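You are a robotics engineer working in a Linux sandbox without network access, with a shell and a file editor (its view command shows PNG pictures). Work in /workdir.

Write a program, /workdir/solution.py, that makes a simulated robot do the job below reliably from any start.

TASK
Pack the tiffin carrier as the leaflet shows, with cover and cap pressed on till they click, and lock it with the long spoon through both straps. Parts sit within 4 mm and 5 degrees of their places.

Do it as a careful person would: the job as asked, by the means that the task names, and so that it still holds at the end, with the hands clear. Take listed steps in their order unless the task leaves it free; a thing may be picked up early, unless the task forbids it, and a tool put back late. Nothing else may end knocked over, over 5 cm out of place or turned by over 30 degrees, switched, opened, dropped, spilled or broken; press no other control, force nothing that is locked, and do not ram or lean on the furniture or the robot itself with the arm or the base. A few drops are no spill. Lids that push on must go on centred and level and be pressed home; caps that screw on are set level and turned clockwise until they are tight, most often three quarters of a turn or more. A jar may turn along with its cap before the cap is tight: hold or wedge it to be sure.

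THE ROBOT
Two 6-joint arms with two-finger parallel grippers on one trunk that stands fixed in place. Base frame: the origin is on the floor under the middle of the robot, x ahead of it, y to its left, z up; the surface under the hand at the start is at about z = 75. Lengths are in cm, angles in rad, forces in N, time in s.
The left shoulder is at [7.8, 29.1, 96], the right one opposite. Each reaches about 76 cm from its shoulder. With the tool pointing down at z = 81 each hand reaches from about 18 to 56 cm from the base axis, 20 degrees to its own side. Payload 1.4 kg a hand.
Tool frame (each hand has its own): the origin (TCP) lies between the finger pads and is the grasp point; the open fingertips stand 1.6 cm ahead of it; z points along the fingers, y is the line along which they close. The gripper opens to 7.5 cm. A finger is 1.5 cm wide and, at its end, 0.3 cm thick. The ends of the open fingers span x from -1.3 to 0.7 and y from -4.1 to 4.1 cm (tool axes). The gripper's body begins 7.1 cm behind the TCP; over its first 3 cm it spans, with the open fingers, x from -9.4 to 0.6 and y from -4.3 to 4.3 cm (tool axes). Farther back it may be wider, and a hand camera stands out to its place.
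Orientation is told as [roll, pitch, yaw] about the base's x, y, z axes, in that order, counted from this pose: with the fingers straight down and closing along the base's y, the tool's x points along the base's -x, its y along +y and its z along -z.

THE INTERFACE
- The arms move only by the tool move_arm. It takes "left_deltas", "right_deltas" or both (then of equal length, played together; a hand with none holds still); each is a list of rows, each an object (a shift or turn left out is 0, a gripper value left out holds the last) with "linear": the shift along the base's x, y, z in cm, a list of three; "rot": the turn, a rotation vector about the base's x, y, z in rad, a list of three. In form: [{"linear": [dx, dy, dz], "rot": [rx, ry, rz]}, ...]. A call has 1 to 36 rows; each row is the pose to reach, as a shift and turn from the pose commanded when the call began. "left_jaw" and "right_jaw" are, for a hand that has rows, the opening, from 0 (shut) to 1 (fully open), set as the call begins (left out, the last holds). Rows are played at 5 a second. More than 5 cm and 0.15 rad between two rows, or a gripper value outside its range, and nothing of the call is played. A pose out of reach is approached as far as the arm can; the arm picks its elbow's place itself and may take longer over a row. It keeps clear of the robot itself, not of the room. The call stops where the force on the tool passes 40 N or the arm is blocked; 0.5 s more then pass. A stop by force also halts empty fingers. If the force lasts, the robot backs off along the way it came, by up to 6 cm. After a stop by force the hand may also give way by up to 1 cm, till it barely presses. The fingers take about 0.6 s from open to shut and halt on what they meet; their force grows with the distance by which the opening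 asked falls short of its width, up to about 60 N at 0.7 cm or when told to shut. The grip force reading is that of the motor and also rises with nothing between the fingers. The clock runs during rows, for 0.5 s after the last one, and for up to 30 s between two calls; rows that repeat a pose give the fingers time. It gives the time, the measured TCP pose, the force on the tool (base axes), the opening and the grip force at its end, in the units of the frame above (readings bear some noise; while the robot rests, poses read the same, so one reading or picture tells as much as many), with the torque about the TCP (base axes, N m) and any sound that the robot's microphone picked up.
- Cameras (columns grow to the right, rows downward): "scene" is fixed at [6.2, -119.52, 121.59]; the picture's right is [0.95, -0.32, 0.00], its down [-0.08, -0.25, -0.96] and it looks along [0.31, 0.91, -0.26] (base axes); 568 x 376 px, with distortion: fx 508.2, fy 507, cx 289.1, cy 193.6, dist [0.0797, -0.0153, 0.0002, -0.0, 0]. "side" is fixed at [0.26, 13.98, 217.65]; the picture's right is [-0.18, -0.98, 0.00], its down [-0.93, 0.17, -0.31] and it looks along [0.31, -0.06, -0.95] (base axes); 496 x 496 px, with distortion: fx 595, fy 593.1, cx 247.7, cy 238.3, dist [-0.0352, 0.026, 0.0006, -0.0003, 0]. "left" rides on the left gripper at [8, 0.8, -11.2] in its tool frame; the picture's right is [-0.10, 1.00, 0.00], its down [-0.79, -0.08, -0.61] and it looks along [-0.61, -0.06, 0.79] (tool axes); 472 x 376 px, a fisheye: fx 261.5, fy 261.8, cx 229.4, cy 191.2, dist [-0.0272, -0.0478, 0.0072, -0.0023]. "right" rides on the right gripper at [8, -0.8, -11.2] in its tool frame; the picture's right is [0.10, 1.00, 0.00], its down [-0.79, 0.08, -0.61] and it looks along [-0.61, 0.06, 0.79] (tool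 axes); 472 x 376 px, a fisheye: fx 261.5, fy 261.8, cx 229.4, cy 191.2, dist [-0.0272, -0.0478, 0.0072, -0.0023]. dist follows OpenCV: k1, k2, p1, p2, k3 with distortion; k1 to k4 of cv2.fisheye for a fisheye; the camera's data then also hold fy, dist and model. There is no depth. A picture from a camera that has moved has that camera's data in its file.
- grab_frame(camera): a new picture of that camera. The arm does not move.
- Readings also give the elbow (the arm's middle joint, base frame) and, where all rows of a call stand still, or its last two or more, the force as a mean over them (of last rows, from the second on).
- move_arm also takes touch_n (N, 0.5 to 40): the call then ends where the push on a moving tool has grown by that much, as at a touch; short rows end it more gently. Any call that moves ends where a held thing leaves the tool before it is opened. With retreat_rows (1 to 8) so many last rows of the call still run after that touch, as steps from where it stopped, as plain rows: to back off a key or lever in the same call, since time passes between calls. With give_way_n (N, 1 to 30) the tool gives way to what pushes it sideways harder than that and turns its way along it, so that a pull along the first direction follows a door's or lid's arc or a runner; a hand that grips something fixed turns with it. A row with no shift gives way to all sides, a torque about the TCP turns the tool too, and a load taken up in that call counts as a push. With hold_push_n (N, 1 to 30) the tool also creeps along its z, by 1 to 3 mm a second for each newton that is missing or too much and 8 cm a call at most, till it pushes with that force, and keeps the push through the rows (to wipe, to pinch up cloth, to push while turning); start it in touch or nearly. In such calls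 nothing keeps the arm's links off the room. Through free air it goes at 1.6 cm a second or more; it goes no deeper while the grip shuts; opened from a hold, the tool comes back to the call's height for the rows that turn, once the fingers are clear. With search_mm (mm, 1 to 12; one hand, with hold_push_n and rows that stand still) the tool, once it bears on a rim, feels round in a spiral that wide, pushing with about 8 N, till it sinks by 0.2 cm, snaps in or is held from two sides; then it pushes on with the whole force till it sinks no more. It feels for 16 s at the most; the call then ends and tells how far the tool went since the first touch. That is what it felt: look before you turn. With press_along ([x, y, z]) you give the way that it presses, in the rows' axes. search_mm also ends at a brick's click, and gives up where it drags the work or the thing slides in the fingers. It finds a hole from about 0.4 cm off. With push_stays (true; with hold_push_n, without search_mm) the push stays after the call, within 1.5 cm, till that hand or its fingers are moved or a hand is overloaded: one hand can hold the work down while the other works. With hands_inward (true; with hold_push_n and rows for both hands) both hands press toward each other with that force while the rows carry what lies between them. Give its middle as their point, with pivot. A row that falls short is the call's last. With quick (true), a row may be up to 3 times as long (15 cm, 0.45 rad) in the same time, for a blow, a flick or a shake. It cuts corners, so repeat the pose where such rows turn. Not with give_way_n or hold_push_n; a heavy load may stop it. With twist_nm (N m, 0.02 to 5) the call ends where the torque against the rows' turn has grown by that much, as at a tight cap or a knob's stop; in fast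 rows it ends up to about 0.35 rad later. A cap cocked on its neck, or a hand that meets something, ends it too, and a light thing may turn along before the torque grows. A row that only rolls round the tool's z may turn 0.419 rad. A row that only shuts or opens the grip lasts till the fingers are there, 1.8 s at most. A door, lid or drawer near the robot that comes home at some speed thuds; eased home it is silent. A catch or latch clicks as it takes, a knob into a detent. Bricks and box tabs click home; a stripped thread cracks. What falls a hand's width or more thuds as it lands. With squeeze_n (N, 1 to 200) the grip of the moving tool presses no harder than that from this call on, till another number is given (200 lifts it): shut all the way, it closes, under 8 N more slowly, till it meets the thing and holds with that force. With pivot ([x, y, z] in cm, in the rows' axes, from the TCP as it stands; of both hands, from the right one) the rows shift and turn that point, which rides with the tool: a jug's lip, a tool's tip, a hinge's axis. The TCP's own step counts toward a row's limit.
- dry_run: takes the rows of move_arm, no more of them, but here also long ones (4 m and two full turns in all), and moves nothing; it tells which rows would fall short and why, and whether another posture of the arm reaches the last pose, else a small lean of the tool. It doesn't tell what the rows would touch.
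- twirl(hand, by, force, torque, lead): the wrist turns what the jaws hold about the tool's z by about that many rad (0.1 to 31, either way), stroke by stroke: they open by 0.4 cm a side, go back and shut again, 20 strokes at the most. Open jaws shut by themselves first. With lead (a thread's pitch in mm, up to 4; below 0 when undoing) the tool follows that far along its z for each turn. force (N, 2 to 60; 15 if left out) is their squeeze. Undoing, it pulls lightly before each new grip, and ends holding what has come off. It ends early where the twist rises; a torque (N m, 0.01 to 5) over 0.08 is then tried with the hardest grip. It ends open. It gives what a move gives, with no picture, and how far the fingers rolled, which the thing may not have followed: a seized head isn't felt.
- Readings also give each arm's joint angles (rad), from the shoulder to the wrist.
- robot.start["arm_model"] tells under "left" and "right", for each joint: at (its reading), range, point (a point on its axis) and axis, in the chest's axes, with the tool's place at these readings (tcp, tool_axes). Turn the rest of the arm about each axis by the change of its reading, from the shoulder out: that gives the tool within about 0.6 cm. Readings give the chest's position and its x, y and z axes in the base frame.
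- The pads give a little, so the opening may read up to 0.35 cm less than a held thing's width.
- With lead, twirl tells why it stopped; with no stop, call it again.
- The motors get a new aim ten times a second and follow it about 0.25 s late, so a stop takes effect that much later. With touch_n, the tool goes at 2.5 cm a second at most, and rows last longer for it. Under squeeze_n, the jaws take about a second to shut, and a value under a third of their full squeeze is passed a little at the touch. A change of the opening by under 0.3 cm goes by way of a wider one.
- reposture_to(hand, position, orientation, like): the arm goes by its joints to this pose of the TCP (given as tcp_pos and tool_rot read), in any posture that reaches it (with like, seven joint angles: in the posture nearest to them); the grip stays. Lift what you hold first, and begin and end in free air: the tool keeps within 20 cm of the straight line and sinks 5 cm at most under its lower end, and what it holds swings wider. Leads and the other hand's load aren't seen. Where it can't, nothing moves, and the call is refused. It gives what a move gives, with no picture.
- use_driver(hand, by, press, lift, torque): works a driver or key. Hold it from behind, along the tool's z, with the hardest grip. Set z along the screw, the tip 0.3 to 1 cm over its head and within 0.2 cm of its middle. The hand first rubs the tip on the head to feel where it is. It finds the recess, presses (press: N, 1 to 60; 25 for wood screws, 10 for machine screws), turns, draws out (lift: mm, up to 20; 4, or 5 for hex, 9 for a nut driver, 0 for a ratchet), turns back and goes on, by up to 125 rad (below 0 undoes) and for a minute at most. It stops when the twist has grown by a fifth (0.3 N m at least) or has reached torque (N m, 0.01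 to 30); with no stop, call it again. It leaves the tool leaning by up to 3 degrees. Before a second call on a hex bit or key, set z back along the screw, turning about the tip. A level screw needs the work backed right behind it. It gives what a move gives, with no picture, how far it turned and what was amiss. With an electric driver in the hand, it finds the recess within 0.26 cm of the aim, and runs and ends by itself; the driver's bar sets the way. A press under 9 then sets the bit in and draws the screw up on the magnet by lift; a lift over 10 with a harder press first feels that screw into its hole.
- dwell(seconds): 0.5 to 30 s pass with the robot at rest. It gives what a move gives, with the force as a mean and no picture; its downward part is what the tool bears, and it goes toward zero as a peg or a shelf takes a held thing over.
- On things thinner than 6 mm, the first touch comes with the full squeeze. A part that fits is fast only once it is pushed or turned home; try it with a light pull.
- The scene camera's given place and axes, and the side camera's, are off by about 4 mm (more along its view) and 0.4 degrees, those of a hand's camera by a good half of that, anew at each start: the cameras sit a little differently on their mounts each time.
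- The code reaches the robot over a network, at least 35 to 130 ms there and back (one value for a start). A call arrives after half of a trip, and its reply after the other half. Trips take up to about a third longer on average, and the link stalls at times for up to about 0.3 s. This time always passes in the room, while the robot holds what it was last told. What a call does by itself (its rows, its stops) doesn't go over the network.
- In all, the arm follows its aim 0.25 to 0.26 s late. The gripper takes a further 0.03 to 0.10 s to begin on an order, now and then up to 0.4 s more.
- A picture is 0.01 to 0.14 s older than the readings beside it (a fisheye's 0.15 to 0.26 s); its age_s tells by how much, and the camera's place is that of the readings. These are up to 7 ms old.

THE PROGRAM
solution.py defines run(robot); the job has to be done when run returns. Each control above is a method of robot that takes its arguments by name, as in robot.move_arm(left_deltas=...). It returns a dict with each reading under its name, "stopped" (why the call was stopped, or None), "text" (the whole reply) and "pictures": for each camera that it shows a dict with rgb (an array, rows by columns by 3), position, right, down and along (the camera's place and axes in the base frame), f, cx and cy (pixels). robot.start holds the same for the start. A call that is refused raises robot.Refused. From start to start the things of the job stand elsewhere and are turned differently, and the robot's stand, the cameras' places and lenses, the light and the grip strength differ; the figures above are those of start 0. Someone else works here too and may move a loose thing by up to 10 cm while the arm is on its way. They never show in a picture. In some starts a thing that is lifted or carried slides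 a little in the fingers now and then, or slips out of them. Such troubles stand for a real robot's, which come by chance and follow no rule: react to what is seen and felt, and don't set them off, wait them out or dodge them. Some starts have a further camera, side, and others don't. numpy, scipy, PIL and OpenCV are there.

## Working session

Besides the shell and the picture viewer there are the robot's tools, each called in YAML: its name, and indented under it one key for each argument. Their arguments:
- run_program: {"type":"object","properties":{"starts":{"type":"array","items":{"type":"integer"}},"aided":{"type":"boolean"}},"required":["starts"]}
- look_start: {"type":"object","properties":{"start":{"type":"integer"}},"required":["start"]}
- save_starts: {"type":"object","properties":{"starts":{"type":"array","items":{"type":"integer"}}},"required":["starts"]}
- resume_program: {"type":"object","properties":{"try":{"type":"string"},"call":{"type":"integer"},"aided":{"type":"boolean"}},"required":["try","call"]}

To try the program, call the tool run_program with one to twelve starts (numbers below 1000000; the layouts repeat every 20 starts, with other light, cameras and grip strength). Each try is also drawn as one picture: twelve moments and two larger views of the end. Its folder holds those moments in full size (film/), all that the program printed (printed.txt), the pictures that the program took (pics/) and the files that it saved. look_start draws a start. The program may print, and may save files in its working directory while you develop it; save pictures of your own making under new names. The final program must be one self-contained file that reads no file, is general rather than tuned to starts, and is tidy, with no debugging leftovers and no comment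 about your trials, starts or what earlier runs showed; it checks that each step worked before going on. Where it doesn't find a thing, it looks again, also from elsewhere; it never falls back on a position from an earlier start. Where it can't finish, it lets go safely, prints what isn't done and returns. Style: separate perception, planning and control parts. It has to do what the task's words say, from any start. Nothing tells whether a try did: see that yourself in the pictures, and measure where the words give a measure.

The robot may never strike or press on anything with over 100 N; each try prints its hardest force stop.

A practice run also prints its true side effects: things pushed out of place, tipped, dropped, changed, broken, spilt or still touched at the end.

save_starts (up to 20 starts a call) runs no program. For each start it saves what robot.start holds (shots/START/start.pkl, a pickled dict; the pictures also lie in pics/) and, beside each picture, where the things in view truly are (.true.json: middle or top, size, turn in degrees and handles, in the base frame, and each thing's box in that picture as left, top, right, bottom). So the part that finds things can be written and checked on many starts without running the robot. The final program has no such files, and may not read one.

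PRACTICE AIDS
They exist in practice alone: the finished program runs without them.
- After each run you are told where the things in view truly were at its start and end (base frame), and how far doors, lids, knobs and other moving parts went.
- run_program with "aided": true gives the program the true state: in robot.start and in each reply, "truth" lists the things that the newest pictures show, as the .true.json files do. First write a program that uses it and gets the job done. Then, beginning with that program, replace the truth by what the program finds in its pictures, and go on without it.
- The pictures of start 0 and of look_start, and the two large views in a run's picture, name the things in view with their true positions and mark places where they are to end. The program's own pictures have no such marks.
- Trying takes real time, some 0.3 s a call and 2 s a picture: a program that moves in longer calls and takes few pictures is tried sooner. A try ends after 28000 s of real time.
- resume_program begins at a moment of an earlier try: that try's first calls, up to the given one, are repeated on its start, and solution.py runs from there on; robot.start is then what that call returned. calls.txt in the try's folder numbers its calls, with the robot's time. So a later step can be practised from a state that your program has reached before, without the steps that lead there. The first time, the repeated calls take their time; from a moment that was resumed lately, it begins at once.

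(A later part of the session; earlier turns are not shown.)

View /workdir/tmp/a.jpg

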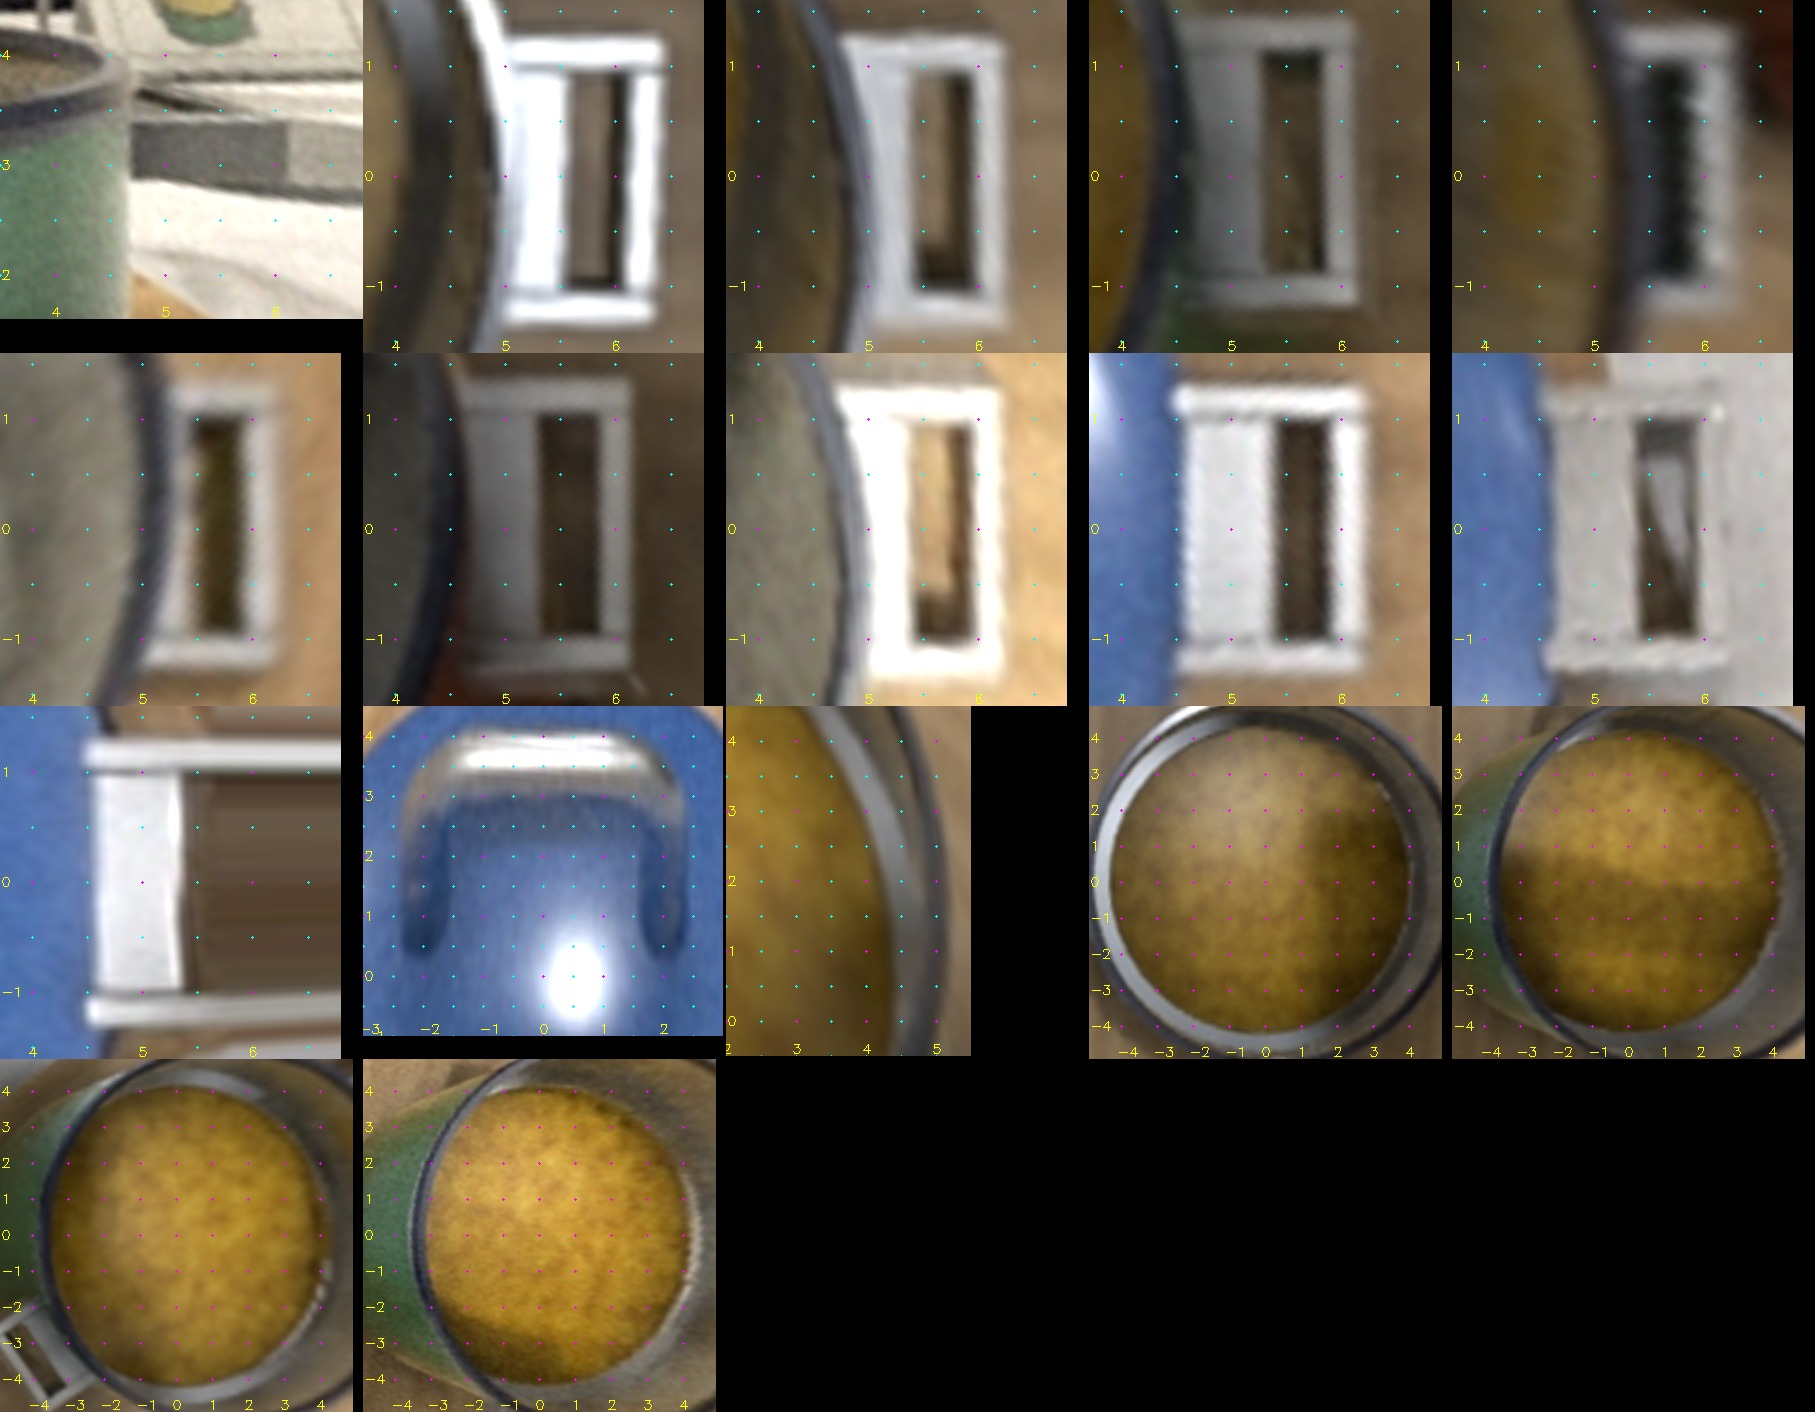

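```bash
cd /workdir; ls; ls src tmp runs; wc -l src/*; cat src/a_geometry.py src/b_shapes.py
```

```text
pics
runs
shots
solution.py
src
start0
tmp
runs:
002_start1
003_start0
004_start0
005_start0
006_start3
007_start0
007_start5
007_start9
008_start20

src:
a_geometry.py
b_shapes.py
c_models.py
d_fit.py

tmp:
Ms.pkl
__pycache__
_all.py
a.jpg
b.jpg
base.py
c.png
cal0.jpg
cal0.pkl
cal5.jpg
cal5.pkl
cal9.jpg
cal9.pkl
cam.py
dev.py
fr.py
frame.jpg
kin.py
m_left0.jpg
m_left1.jpg
m_right0.jpg
m_right1.jpg
m_scene0.jpg
m_scene1.jpg
m_side0.jpg
m_side1.jpg
show.py
t1.py
t2.py
t3.py
t4.py
t5.py
t6.py
tab.py
tin.jpg
  109 src/a_geometry.py
  183 src/b_shapes.py
  119 src/c_models.py
  183 src/d_fit.py
  594 total
import numpy as np
import cv2
from scipy.spatial import ConvexHull
from scipy.spatial.transform import Rotation

# ======================================================================================
# Geometry: poses are 4x4 matrices, twists are (shift, turn) in the pose's own axes.
# ======================================================================================

X, Y, Z = np.eye(3)
TOOL_DOWN = np.diag([-1.0, 1.0, -1.0])


def unit(v):
    return v / (np.linalg.norm(v, axis=-1, keepdims=True) + 1e-12)


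def skew(v):
    return np.array([[0, -v[2], v[1]], [v[2], 0, -v[0]], [-v[1], v[0], 0]])


def turn(w):
    angle = float(np.sqrt(np.dot(w, w)))
    if angle < 1e-12:
        return np.eye(3)
    k = skew(np.asarray(w) / angle)
    return np.eye(3) + np.sin(angle) * k + (1 - np.cos(angle)) * k @ k


def turn_of(R):
    v = 0.5 * np.array([R[2, 1] - R[1, 2], R[0, 2] - R[2, 0], R[1, 0] - R[0, 1]])
    sin, cos = float(np.sqrt(v @ v)), 0.5 * (np.trace(R) - 1)
    if cos < -0.9:
        return Rotation.from_matrix(R).as_rotvec()
    return v if sin < 1e-9 else v * (np.arctan2(sin, cos) / sin)


def pose(position=(0, 0, 0), R=None):
    T = np.eye(4)
    T[:3, 3] = position
    if R is not None:
        T[:3, :3] = R
    return T


def upright(position, yaw):
    return pose(position, turn(Z * yaw))


def inverse(T):
    return pose(-T[:3, :3].T @ T[:3, 3], T[:3, :3].T)


def apply(T, points):
    return np.asarray(points, float) @ T[:3, :3].T + T[:3, 3]


def twisted(T, twist):
    return T @ pose(twist[:3], turn(twist[3:]))


def twist_between(A, B):
    D = inverse(A) @ B
    return np.concatenate([D[:3, 3], turn_of(D[:3, :3])])


def adjoint(T):
    R = T[:3, :3]
    A = np.zeros((6, 6))
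    A[:3, :3] = A[3:, 3:] = R
    A[:3, 3:] = skew(T[:3, 3]) @ R
    return A


def shifted(T, shift):
    return pose(T[:3, 3] + shift, T[:3, :3])


def blend(A, B, s):
    w = turn_of(B[:3, :3] @ A[:3, :3].T)
    return pose(A[:3, 3] + s * (B[:3, 3] - A[:3, 3]), turn(s * w) @ A[:3, :3])


def yaw_of(T):
    return float(np.arctan2(T[1, 0], T[0, 0]))


def tilt_of(T):
    return float(np.arccos(np.clip(T[2, 2], -1, 1)))


def wrap(angle, period=2 * np.pi):
    return (angle + period / 2) % period - period / 2


def tool_axes(yaw, lean=0.0, roll=0.0):
    """Fingers down, then leaning toward the heading 'yaw' about the closing line."""
    return turn(Z * yaw) @ turn(-Y * lean) @ turn(X * roll) @ TOOL_DOWN


def ring(radius, z, count):
    a = (np.arange(count) + 0.5) * (2 * np.pi / count)
    return np.stack([radius * np.cos(a), radius * np.sin(a), np.full(count, float(z))], -1)


def corners(xs, ys, zs):
    return np.array([[x, y, z] for x in xs for y in ys for z in zs], float)


# ======================================================================================
# Perception 1: the shapes of the parts, as solids that hide and as edges that show.
# ======================================================================================

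ANY, DARK, ORANGE, GREEN, BLUE, RED, YELLOW, WOOD = range(8)


class Wall:
    """Thin upright tube."""

    def __init__(self, radius, low, high):
        self.radius, self.low, self.high = radius, low, high

    def hides(self, points, eye):
        d = eye - points
        a = (d[:, :2] ** 2).sum(1) + 1e-12
        b = (points[:, :2] * d[:, :2]).sum(1)
        square = b * b - a * ((points[:, :2] ** 2).sum(1) - self.radius ** 2)
        root = np.sqrt(np.maximum(square, 0))
        hit = np.zeros(len(points), bool)
        for t in ((-b - root) / a, (-b + root) / a):
            z = points[:, 2] + t * d[:, 2]
            hit |= (square > 0) & (t > 0.004) & (t < 1) & (z > self.low) & (z < self.high)
        return hit


class Disc:
    def __init__(self, radius, z):
        self.radius, self.z = radius, z

    def hides(self, points, eye):
        d = eye - points
        t = (self.z - points[:, 2]) / (d[:, 2] + 1e-12)
        at = points[:, :2] + t[:, None] * d[:, :2]
        return (t > 0.004) & (t < 1) & ((at ** 2).sum(1) < self.radius ** 2)


class Block:
    """Convex solid."""

    def __init__(self, points):
        self.points = np.asarray(points, float)
        self.hull = ConvexHull(self.points)
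        self.planes = np.unique(np.round(self.hull.equations, 6), axis=0)

    def hides(self, points, eye):
        start = points @ self.planes[:, :3].T + self.planes[:, 3] + 0.02
        slope = (eye - points) @ self.planes[:, :3].T + 1e-12
        t = -start / slope
        enter = np.maximum(np.where(slope < 0, t, 0).max(1), 0)
        leave = np.minimum(np.where(slope > 0, t, 1).min(1), 1)
        return enter < leave

    def edges(self):
        """Each sharp edge with the outward normals of its two faces."""
        hull = self.hull
        for i, simplex in enumerate(hull.simplices):
            for k, j in enumerate(hull.neighbors[i]):
                if j > i and hull.equations[i, :3] @ hull.equations[j, :3] < 0.995:
                    a, b = self.points[np.delete(simplex, k)]
                    yield a, b, hull.equations[i, :3], hull.equations[j, :3]


class Edges:
    """Points on edges, each with its direction, its outward side, colour, weight and group."""

    def __init__(self, points, along, outward, colour=ANY, weight=1.0, group=0):
        n = len(points)
        self.points = points
        self.along = np.broadcast_to(along, (n, 3))
        self.outward = np.broadcast_to(outward, (n, 3))
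        self.colour, self.weight, self.group = (np.broadcast_to(v, n) for v in (colour, weight, group))

    def fields(self):
        return self.points, self.along, self.outward, self.colour, self.weight, self.group

    def __getitem__(self, keep):
        return Edges(*(f[keep] for f in self.fields()))

    def __len__(self):
        return len(self.points)

    @staticmethod
    def join(parts):
        return Edges(*(np.concatenate(f) for f in zip(*(p.fields() for p in parts))))


def spaced(a, b, step, margin=0.12):
    a, b = np.asarray(a, float), np.asarray(b, float)
    length = np.linalg.norm(b - a)
    count = max(1, int(round(length / step)))
    inner = max(length - 2 * margin, 0.2 * length) / length
    s = 0.5 + ((np.arange(count) + 0.5) / count - 0.5) * inner
    return a + s[:, None] * (b - a)


def circle(radius, z, count, side=None, **style):
    """A round edge; with side 'near' or 'far', only the half that faces the eye or not."""
    out = ring(1, 0, count)
    edges = Edges(ring(radius, z, count), np.cross(Z, out), out, **style)
    if side is None:
        return lambda eye: edges
    sign = 1 if side == 'near' else -1
    return lambda eye: edges[sign * (out @ eye - radius) > 0.03 * np.linalg.norm(eye)]


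def wire(points, along, radius, **style):
    """Both outlines of a round wire."""
    def seen(eye):
        out = unit(np.cross(along, eye - points))
        return Edges.join([Edges(points + s * radius * out, along, s * out, **style) for s in (1, -1)])
    return seen


def hoop(radius, z, thickness, count, **style):
    return wire(ring(radius, z, count), np.cross(Z, ring(1, 0, count)), thickness, **style)


def flanks(radius, low, high, count, **style):
    """The two upright outlines of a cylinder."""
    def seen(eye):
        spread = np.arccos(min(1.0, radius / (np.hypot(eye[0], eye[1]) + 1e-9)))
        parts = []
        for a in np.arctan2(eye[1], eye[0]) + np.array([spread, -spread]):
            out = np.array([np.cos(a), np.sin(a), 0])
            points = radius * out + np.linspace(low, high, count)[:, None] * Z
            parts.append(Edges(points, Z, out, **style))
        return Edges.join(parts)[np.full(2 * count, spread > 0.6)]
    return seen


def ellipsoid(centre, radii, count, **style):
    centre, radii = np.asarray(centre, float), np.asarray(radii, float)

    def seen(eye):
        e = (eye - centre) / radii
        u = unit(np.cross(e, X + 0.3 * Y))
        v = unit(np.cross(e, u))
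        c = ring(1, 0, count)
        on = e / (e @ e) + np.sqrt(1 - 1 / (e @ e)) * (c[:, :1] * u + c[:, 1:2] * v)
        return Edges(centre + on * radii, unit((c[:, :1] * v - c[:, 1:2] * u) * radii), unit(on / radii), **style)
    return seen


def facets(edges, step, crease=0.4, keep=None, hole=False, weight=1.0, **style):
    """Edges between flat faces: outlines count fully, creases between two lit faces less."""
    rows = [(p, unit(b - a), n, m) for a, b, n, m in edges for p in spaced(a, b, step)]
    points, along, first, second = (np.array(c) for c in zip(*rows))
    if keep is not None:
        chosen = keep(points)
        points, along, first, second = points[chosen], along[chosen], first[chosen], second[chosen]

    def seen(eye):
        ray = unit(eye - points)
        f, g = (ray * first).sum(1), (ray * second).sum(1)
        outline, fold = f * g < 0, np.minimum(f, g) > (0.3 if hole else 0.35)
        weights = weight * np.where(outline, 1.0, crease)
        return Edges(points, along, first + second, weight=weights, **style)[outline | (fold & (crease > 0))]
    return seen


def hole_edges(points, axis):
    """The two mouths of a square hole that runs along an axis."""
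    for a, b, n, m in Block(points).edges():
        if abs(unit(b - a) @ axis) < 0.5:
            yield (a, b, n, -m) if abs(n @ axis) > 0.5 else (a, b, -n, m)


class Shape:
    def __init__(self, outlines, solids):
        self.outlines, self.solids = outlines, solids

    def hides(self, points, eye):
        hidden = np.zeros(len(points), bool)
        for solid in self.solids:
            hidden |= solid.hides(points, eye)
        return hidden

    def edges(self, eye):
        edges = Edges.join([outline(eye) for outline in self.outlines])
        return edges[~self.hides(edges.points, eye)]
```

```bash
cd /workdir; cat src/c_models.py src/d_fit.py
```

```text
G = dict(rim_r=4.63, rim_z=3.85, rim_t=0.17, wall_r=4.7, foot_z=0.05,
         ear_out=6.2, ear_half=1.25, ear_lo=2.9, ear_hi=3.3, slot_in=5.35, slot_out=5.95, slot_half=1.0,
         lid_r=4.8, lid_z=0.45, lear_lo=0.3, lear_hi=0.7, bar_z=3.55, bar_t=0.32, bar_half=2.1, bar_flat=1.3, leg_z=2.4, dome=1.1,
         base_r=5.0, base_z=0.3, strap_in=5.5, strap_out=5.8, strap_half=0.8, strap_top=15.2, strap_sh=14.4, strap_tip=0.35,
         eye_lo=13.5, eye_hi=14.1, eye_half=0.5,
         cover_r=4.45, cover_z=0.2, knob_r=0.85, knob_z=1.4, cap_r=2.1, cap_z=1.0, pot_r=1.8, pot_z=2.6, pot_in=1.62,
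         sp_tip=-8.95, sp_sh=-8.1, sp_tiph=0.15, sp_half=0.4, sp_lo=-0.1, sp_hi=0.15, bowl_x=6.8, bowl_a=2.15, bowl_b=1.5, bowl_c=0.35, bowl_z=0.0,
         dal_r=4.0, dal_z=2.2, ring_r=2.1, ring_z=0.45, ring_t=0.1)
BODY, EARS, WALL = 0, 1, 2


def ears(low, high):
    outlines, solids = [], []
    for s in (1, -1):
        xs = lambda a, b: (s * a, s * b)
        half, slot = G['ear_half'], G['slot_half']
        whole = Block(corners(xs(4.5, G['ear_out']), (-half, half), (low, high)))
        outlines.append(facets(whole.edges(), 0.3, keep=lambda p: np.abs(p[:, 0]) > 4.95, weight=0.7, group=EARS))
        gap = corners(xs(G['slot_in'], G['slot_out']), (-slot, slot), (low, high))
        outlines.append(facets(hole_edges(gap, Z), 0.3, crease=1.0, hole=True, weight=0.7, group=EARS))
        solids += [Block(corners(xs(4.6, G['slot_in']), (-half, half), (low, high))),
                   Block(corners(xs(G['slot_out'], G['ear_out']), (-half, half), (low, high)))]
        solids += [Block(corners(xs(4.7, G['ear_out']), (t * slot, t * half), (low, high))) for t in (1, -1)]
    return outlines, solids


def tin_shape(colour):
    outlines, solids = ears(G['ear_lo'], G['ear_hi'])
    outlines += [hoop(G['rim_r'], G['rim_z'], G['rim_t'], 64, colour=DARK),
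                 circle(G['wall_r'], G['foot_z'], 56, 'near', colour=colour, weight=0.6, group=WALL),
                 flanks(G['wall_r'], 0.5, 2.6, 5, colour=colour, weight=0.6, group=WALL)]
    return Shape(outlines, solids + [Wall(G['wall_r'] - 0.06, 0, G['rim_z'] - 0.15), Disc(4.6, 0.2)])


def lid_shape():
    outlines, solids = ears(G['lear_lo'], G['lear_hi'])
    rim = circle(G['lid_r'], G['lid_z'], 80, colour=BLUE)(Z)
    rim = rim[np.abs(rim.points[:, 1]) > 1.5]
    outlines += [lambda eye: rim,
                 wire(spaced((0, -G['bar_flat'], G['bar_z']), (0, G['bar_flat'], G['bar_z']), 0.3), Y, G['bar_t'], group=WALL)]
    outlines += [wire(spaced((0, s * G['bar_half'], 1.5), (0, s * G['bar_half'], G['leg_z']), 0.3), Z, G['bar_t'], weight=0.4, group=WALL) for s in (1, -1)]
    solids += [Disc(G['lid_r'] - 0.05, G['lid_z']), Disc(3.2, G['dome'] - 0.25),
               Block(corners((-0.24, 0.24), (-2.2, 2.2), (G['bar_z'] - 0.24, G['bar_z'] + 0.24)))]
    return Shape(outlines, solids)


def frame_shape():
    top = circle(G['base_r'], G['base_z'], 72)(Z)
    foot = circle(G['base_r'], 0, 72, 'near', weight=0.5)
    top = top[np.abs(top.points[:, 1]) > 1.0]
    outlines, solids = [lambda eye: top, foot], [Disc(G['base_r'] - 0.05, G['base_z'])]
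    for s in (1, -1):
        xs, half, eye = (s * G['strap_in'], s * G['strap_out']), G['strap_half'], G['eye_half']
        tip = corners(xs, (-G['strap_tip'], G['strap_tip']), (G['strap_top'],))
        whole = Block(np.vstack([corners(xs, (-half, half), (0, G['strap_sh'])), tip]))
        outlines += [facets(whole.edges(), 0.55, keep=lambda p: (p[:, 2] > 0.4) & (p[:, 2] < 13), group=WALL),
                     facets(whole.edges(), 0.22, keep=lambda p: p[:, 2] >= 13, group=EARS),
                     facets(hole_edges(corners(xs, (-eye, eye), (G['eye_lo'], G['eye_hi'])), X), 0.22, crease=0.7, hole=True, group=EARS)]
        solids += [Block(corners(xs, (-half, half), (0, G['eye_lo']))),
                   Block(np.vstack([corners(xs, (-half, half), (G['eye_hi'], G['strap_sh'])), tip]))]
        solids += [Block(corners(xs, (t * eye, t * half), (13, 14.3))) for t in (1, -1)]
    return Shape(outlines, solids)


def can(radius, low, high, count, **style):
    return [circle(radius, high, count, 'far', **style), circle(radius, low, count, 'near', **style),
            flanks(radius, low + 0.25, high - 0.25, 3, **style)]


def cover_shape():
    outlines = can(G['knob_r'], G['cover_z'], G['knob_z'], 24, colour=GREEN)
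    outlines.append(circle(G['cover_r'], G['cover_z'], 64, group=WALL))
    return Shape(outlines, [Disc(G['cover_r'] - 0.05, G['cover_z'] - 0.02), Wall(G['knob_r'] - 0.05, 0, G['knob_z']), Disc(G['knob_r'] - 0.05, G['knob_z'])])


def cap_shape():
    outlines = can(G['cap_r'], 0, G['cap_z'], 48, colour=ORANGE)
    outlines.append(circle(G['cap_r'], G['cap_z'], 48, 'near', weight=0.4, group=WALL))
    return Shape(outlines, [Wall(G['cap_r'] - 0.05, 0, G['cap_z']), Disc(G['cap_r'] - 0.05, G['cap_z'])])


def pot_shape():
    outlines = can(G['pot_r'], 0, G['pot_z'], 36, weight=0.5, group=WALL)
    outlines.append(circle(G['pot_in'], G['pot_z'], 44, colour=RED))
    return Shape(outlines, [Wall(G['pot_r'] - 0.05, 0, G['pot_z'] - 0.1), Disc(1.6, 2.0)])


def spoon_shape():
    zs, half = (G['sp_lo'], G['sp_hi']), G['sp_half']
    stem = Block(np.vstack([corners((G['sp_sh'], 4.8), (-half, half), zs), corners((G['sp_tip'],), (-G['sp_tiph'], G['sp_tiph']), zs)]))
    outlines = [facets(stem.edges(), 0.45, keep=lambda p: (p[:, 0] < 4.4) & (p[:, 0] > G['sp_sh'])),
                facets(stem.edges(), 0.2, keep=lambda p: p[:, 0] <= G['sp_sh'], group=EARS),
                ellipsoid((G['bowl_x'], 0, G['bowl_z']), (G['bowl_a'], G['bowl_b'], G['bowl_c']), 36, group=WALL)]
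    bowl = np.vstack([ring(0.93, 0, 12), Z * 0.9, -Z * 0.9]) * (G['bowl_a'], G['bowl_b'], G['bowl_c']) + (G['bowl_x'], 0, G['bowl_z'])
    return Shape(outlines, [stem, Block(bowl)])


def board_shape():
    slab = Block(corners((-16, 16), (-11.5, 11.5), (0, 0.8)))
    return Shape([facets(slab.edges(), 1.0, crease=0, colour=WOOD)], [slab])


def all_shapes():
    return {'frame': frame_shape(), 'dal': tin_shape(GREEN), 'rice': tin_shape(YELLOW), 'bread': tin_shape(RED),
            'lid': lid_shape(), 'cover': cover_shape(), 'cap': cap_shape(), 'pot': pot_shape(), 'spoon': spoon_shape(),
            'board1': board_shape(), 'board2': board_shape()}


def hand_solids(opening):
    """The gripper in its own axes, a little larger than it is."""
    solids = [Block(corners((-9.5, 0.8), (-4.5, 4.5), (-10.2, -6.9))), Block(corners((-7.4, -1.4), (-3, 3), (-22, -10)))]
    for s in (1, -1):
        inner = opening / 2 - 0.12
        solids.append(Block(np.vstack([corners((-0.7, 0.9), (s * inner, s * (inner + 0.6)), (1.8,)),
                                       corners((-7.6, 0.9), (s * inner, s * (inner + 2.7)), (-5.2,)),
                                       corners((-9.5, 0.9), (s * inner, s * (inner + 3.3)), (-8.5,))])))
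    return solids


# ======================================================================================
# Perception 2: pictures, and fitting a shape's edges to a picture.
# ======================================================================================

def colour_levels(rgb):
    """How much each pixel is of each named colour; axis -1 follows ANY, DARK, ORANGE and so on."""
    log = np.log(np.maximum(rgb, 0) + 12.0)
    r, g, b = log[..., 0], log[..., 1], log[..., 2]
    return np.stack([0 * r, -(r + g) / 2, r - 0.6 * g - 0.4 * b, g - r, b - r, r - g, 1.6 * g - 0.6 * r - b, r - b], -1)


class Picture:
    def __init__(self, camera, data):
        self.camera = camera
        self.raw = np.asarray(data['rgb'], np.float32)
        self.rgb = cv2.GaussianBlur(self.raw, (0, 0), 0.55)
        self.focal = np.array([data['f'], data.get('fy', data['f'])], float)
        self.centre = np.array([data['cx'], data['cy']], float)
        self.dist = np.concatenate([np.asarray(data.get('dist', []), float), np.zeros(5)])
        self.fisheye = data.get('model') == 'fisheye'
        u, _, v = np.linalg.svd(np.array([data['right'], data['down'], data['along']], float).T)
        self.given = pose(data['position'], u @ v)
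        grain = np.linalg.norm(self.rgb[:, 2:] - self.rgb[:, :-2], axis=-1)[self.rgb[:, 1:-1].min(-1) > 40]
        self.noise = max(0.4, 0.3 * float(np.percentile(grain, 35))) if grain.size else 1.0

    def project(self, points):
        x, y, z = points[..., 0], points[..., 1], points[..., 2]
        k = self.dist
        if self.fisheye:
            r = np.hypot(x, y) + 1e-9
            angle = np.minimum(np.arctan2(r, z), 1.25)
            t = angle * angle
            scale = angle * (1 + t * (k[0] + t * (k[1] + t * (k[2] + t * k[3])))) / r
            a, b = x * scale, y * scale
        else:
            z = np.maximum(z, 1e-3)
            a, b = np.clip(x / z, -1.2, 1.2), np.clip(y / z, -1.2, 1.2)
            t = a * a + b * b
            scale = 1 + t * (k[0] + t * (k[1] + t * k[4]))
            a, b = (a * scale + 2 * k[2] * a * b + k[3] * (t + 2 * a * a),
                    b * scale + k[2] * (t + 2 * b * b) + 2 * k[3] * a * b)
        return np.stack([a, b], -1) * self.focal + self.centre

    def holds(self, pixels, margin=4):
        height, width = self.rgb.shape[:2]
        inside = (pixels > margin).all(-1) & (pixels[..., 0] < width - 1 - margin) & (pixels[..., 1] < height - 1 - margin)
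        if self.fisheye:
            inside &= np.linalg.norm((pixels - self.centre) / self.focal, axis=-1) < 0.9
        return inside

    def sample(self, pixels, image=None):
        image = self.rgb if image is None else image
        flat = np.ascontiguousarray(pixels.reshape(pixels.shape[0], -1, 2), np.float32)
        values = cv2.remap(image, flat, None, cv2.INTER_CUBIC, borderMode=cv2.BORDER_REPLICATE)
        return values.reshape(pixels.shape[:-1] + image.shape[2:])


class Scan:
    """The edges that a picture shows across each edge point of a shape, within some pixels."""
    STEP, KEPT, CLUTTER = 0.5, 5, 0.12

    def __init__(self, picture, edges, relative, reach):
        at = apply(relative, edges.points)
        pixels = picture.project(at)
        slope = np.stack([(picture.project(at + 0.01 * axis) - pixels) / 0.01 for axis in relative[:3, :3].T], -1)
        tangent = np.einsum('nij,nj->ni', slope, edges.along)
        scale = np.linalg.norm(slope, axis=(1, 2)) / np.sqrt(2)
        usable = picture.holds(pixels) & (np.linalg.norm(tangent, axis=1) > 0.22 * scale)
        self.edges, self.pixels, slope = edges[usable], pixels[usable], slope[usable]
        self.count = len(self.edges)
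        if self.count < 6:
            self.count = 0
            return
        tangent = unit(tangent[usable])
        normal = tangent[:, ::-1] * (1, -1)
        pull = np.einsum('nij,ni->nj', slope, normal)
        side = np.where((pull * self.edges.outward).sum(1) < 0, -1.0, 1.0)[:, None]
        self.normal, pull = normal * side, pull * side
        self.jacobian = np.hstack([pull, np.cross(self.edges.points, pull)])
        self.weight = self.edges.weight * min(1.0, float(np.median(scale[usable])) / 9.0)
        self._find(picture, tangent, reach)

    def _find(self, picture, tangent, reach):
        offsets = np.arange(-reach - 2.5, reach + 2.6, self.STEP)
        lines = self.pixels[:, None] + offsets[None, :, None] * self.normal[:, None]
        profile = sum(picture.sample(lines + t * tangent[:, None]) for t in (-1.3, 0, 1.3)) / 3
        size = np.linalg.norm(profile[:, 5:-3] - profile[:, 3:-5], axis=-1)
        levels = np.take_along_axis(colour_levels(profile), self.edges.colour[:, None, None], -1)[..., 0]
        drop = levels[:, 1:-7] - levels[:, 7:-1]
        fitting = np.where(self.edges.colour[:, None] == ANY, 1.0, np.clip(drop / 0.12, 0, 1))
        left, middle, right = size[:, :-2], size[:, 1:-1], size[:, 2:]
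        ratio = (middle / (2.2 * picture.noise)) ** 3
        contrast = middle / (profile[:, 5:-5].mean(-1) + 25)
        strength = ratio / (1 + ratio) * contrast / (contrast + 0.05) * fitting[:, 1:-1]
        strength = np.where((middle >= left) & (middle > right), strength, 0)
        place = offsets[5:-5] + self.STEP * 0.5 * (left - right) / np.minimum(left - 2 * middle + right, -1e-6)
        best = np.argsort(-strength, axis=1)[:, :max(self.KEPT, int(reach * 0.6))]
        self.strength = np.take_along_axis(strength, best, 1)
        self.place = np.where(self.strength > 0, np.take_along_axis(place, best, 1), 99.0)

    def match(self, shifts, width):
        """For shifts (..., points): the support that each found edge gives each point."""
        return self.strength * np.exp(-0.5 * ((shifts[..., None] - self.place) / width) ** 2)

    def score(self, support):
        return (np.log1p(support.sum(-1) / self.CLUTTER) * self.weight).sum(-1)

    def climb(self, twists, mean, stiffness, widths):
        """Moves each trial twist uphill; returns the twists, their scores and their information."""
        for width in widths:
            support = self.match(twists @ self.jacobian.T, width)
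            total = support.sum(-1)
            target = (support * self.place).sum(-1) / (total + 1e-12)
            trust = TRUST * self.weight * total / (total + self.CLUTTER) / width ** 2
            information = (self.jacobian.T * trust[:, None]) @ self.jacobian
            force = (trust * target) @ self.jacobian + stiffness @ mean
            twists = np.linalg.solve(information + stiffness, force[..., None])[..., 0]
        off = twists - mean
        scores = TRUST * self.score(self.match(twists @ self.jacobian.T, widths[-1])) - 0.5 * ((off @ stiffness) * off).sum(1)
        return twists, scores, information

    def promising(self, mean, spread, reach, rng, count):
        """The best of many twists drawn from the prior."""
        draws = rng.standard_normal((2500, 6)) * rng.uniform(0.4, 1.3, (2500, 1))
        twists = mean + draws @ np.linalg.cholesky(spread + 1e-12 * np.eye(6)).T
        grid = np.arange(-reach - 4, reach + 4.1, self.STEP)
        table = np.log1p(self.match(grid[:, None] + np.zeros(self.count), 1.0 + reach / 16).sum(-1) / self.CLUTTER) * self.weight
        index = np.clip(np.rint((twists @ self.jacobian.T - grid[0]) / self.STEP), 0, len(grid) - 1).astype(int)
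        scores = TRUST * table[index, np.arange(self.count)].sum(1) - 0.25 * (draws ** 2).sum(1)
        return np.vstack([mean, twists[np.argsort(-scores)[:count]]])


TRUST = 0.5


class Fit:
    """A shape's pose in a camera's axes, what the picture tells of it, and how well its edges agree."""

    def __init__(self, relative, information, scan, twist, score):
        self.relative, self.information, self.scan, self.score = relative, information, scan, score
        self.hits = np.minimum(scan.match(scan.jacobian @ twist, 0.75).max(-1) / 0.55, 1)
        self.count = scan.count

    def share(self, group=None):
        chosen = np.ones(self.count, bool) if group is None else self.scan.edges.group == group
        weight = self.scan.edges.weight[chosen]
        return float((self.hits[chosen] * weight).sum() / (weight.sum() + 2.0))


def fit_shape(picture, shape, expected, spread, hidden=None):
    """Finds the shape near its expected pose; spread is the covariance of a twist of that pose."""
    def scan_at(relative, reach):
        edges = shape.edges(inverse(relative)[:3, 3])
        if hidden is not None:
            edges = edges[~hidden(apply(relative, edges.points))]
        return Scan(picture, edges, relative, reach)

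    stiffness = np.linalg.inv(spread + 1e-10 * np.eye(6))
    scan = scan_at(expected, 3)
    if not scan.count:
        return None
    sway = np.sqrt(((scan.jacobian @ spread) * scan.jacobian).sum(1))
    reach = int(np.clip(2.8 * np.percentile(sway, 85) + 2, 3, 26))
    rng = np.random.default_rng(0)
    relative = expected
    for reach, count in ([(reach, 24), (6, 8)] if reach > 8 else [(reach, 12)]) + [(3, 0)]:
        scan = scan_at(relative, reach)
        if not scan.count:
            return None
        mean = twist_between(relative, expected)
        if count == 0:
            trials, widths = np.zeros((1, 6)), (0.8, 0.6, 0.5, 0.5, 0.5)
        elif relative is expected:
            trials, widths = scan.promising(mean, spread, reach, rng, count), (2.2, 1.8, 1.4, 1.1, 0.9, 0.7, 0.7)[reach < 6:]
        else:
            near = np.linalg.inv(stiffness + scan.jacobian.T @ scan.jacobian / (scan.count * 1.5))
            trials, widths = scan.promising(np.zeros(6), near, reach, rng, count), (1.4, 1.1, 0.9, 0.7, 0.7)
        twists, scores, information = scan.climb(trials, mean, stiffness, widths)
        best = int(np.argmax(scores))
        relative = twisted(relative, twists[best])
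    return Fit(relative, information[best], scan, twists[best], float(scores[best]))
```

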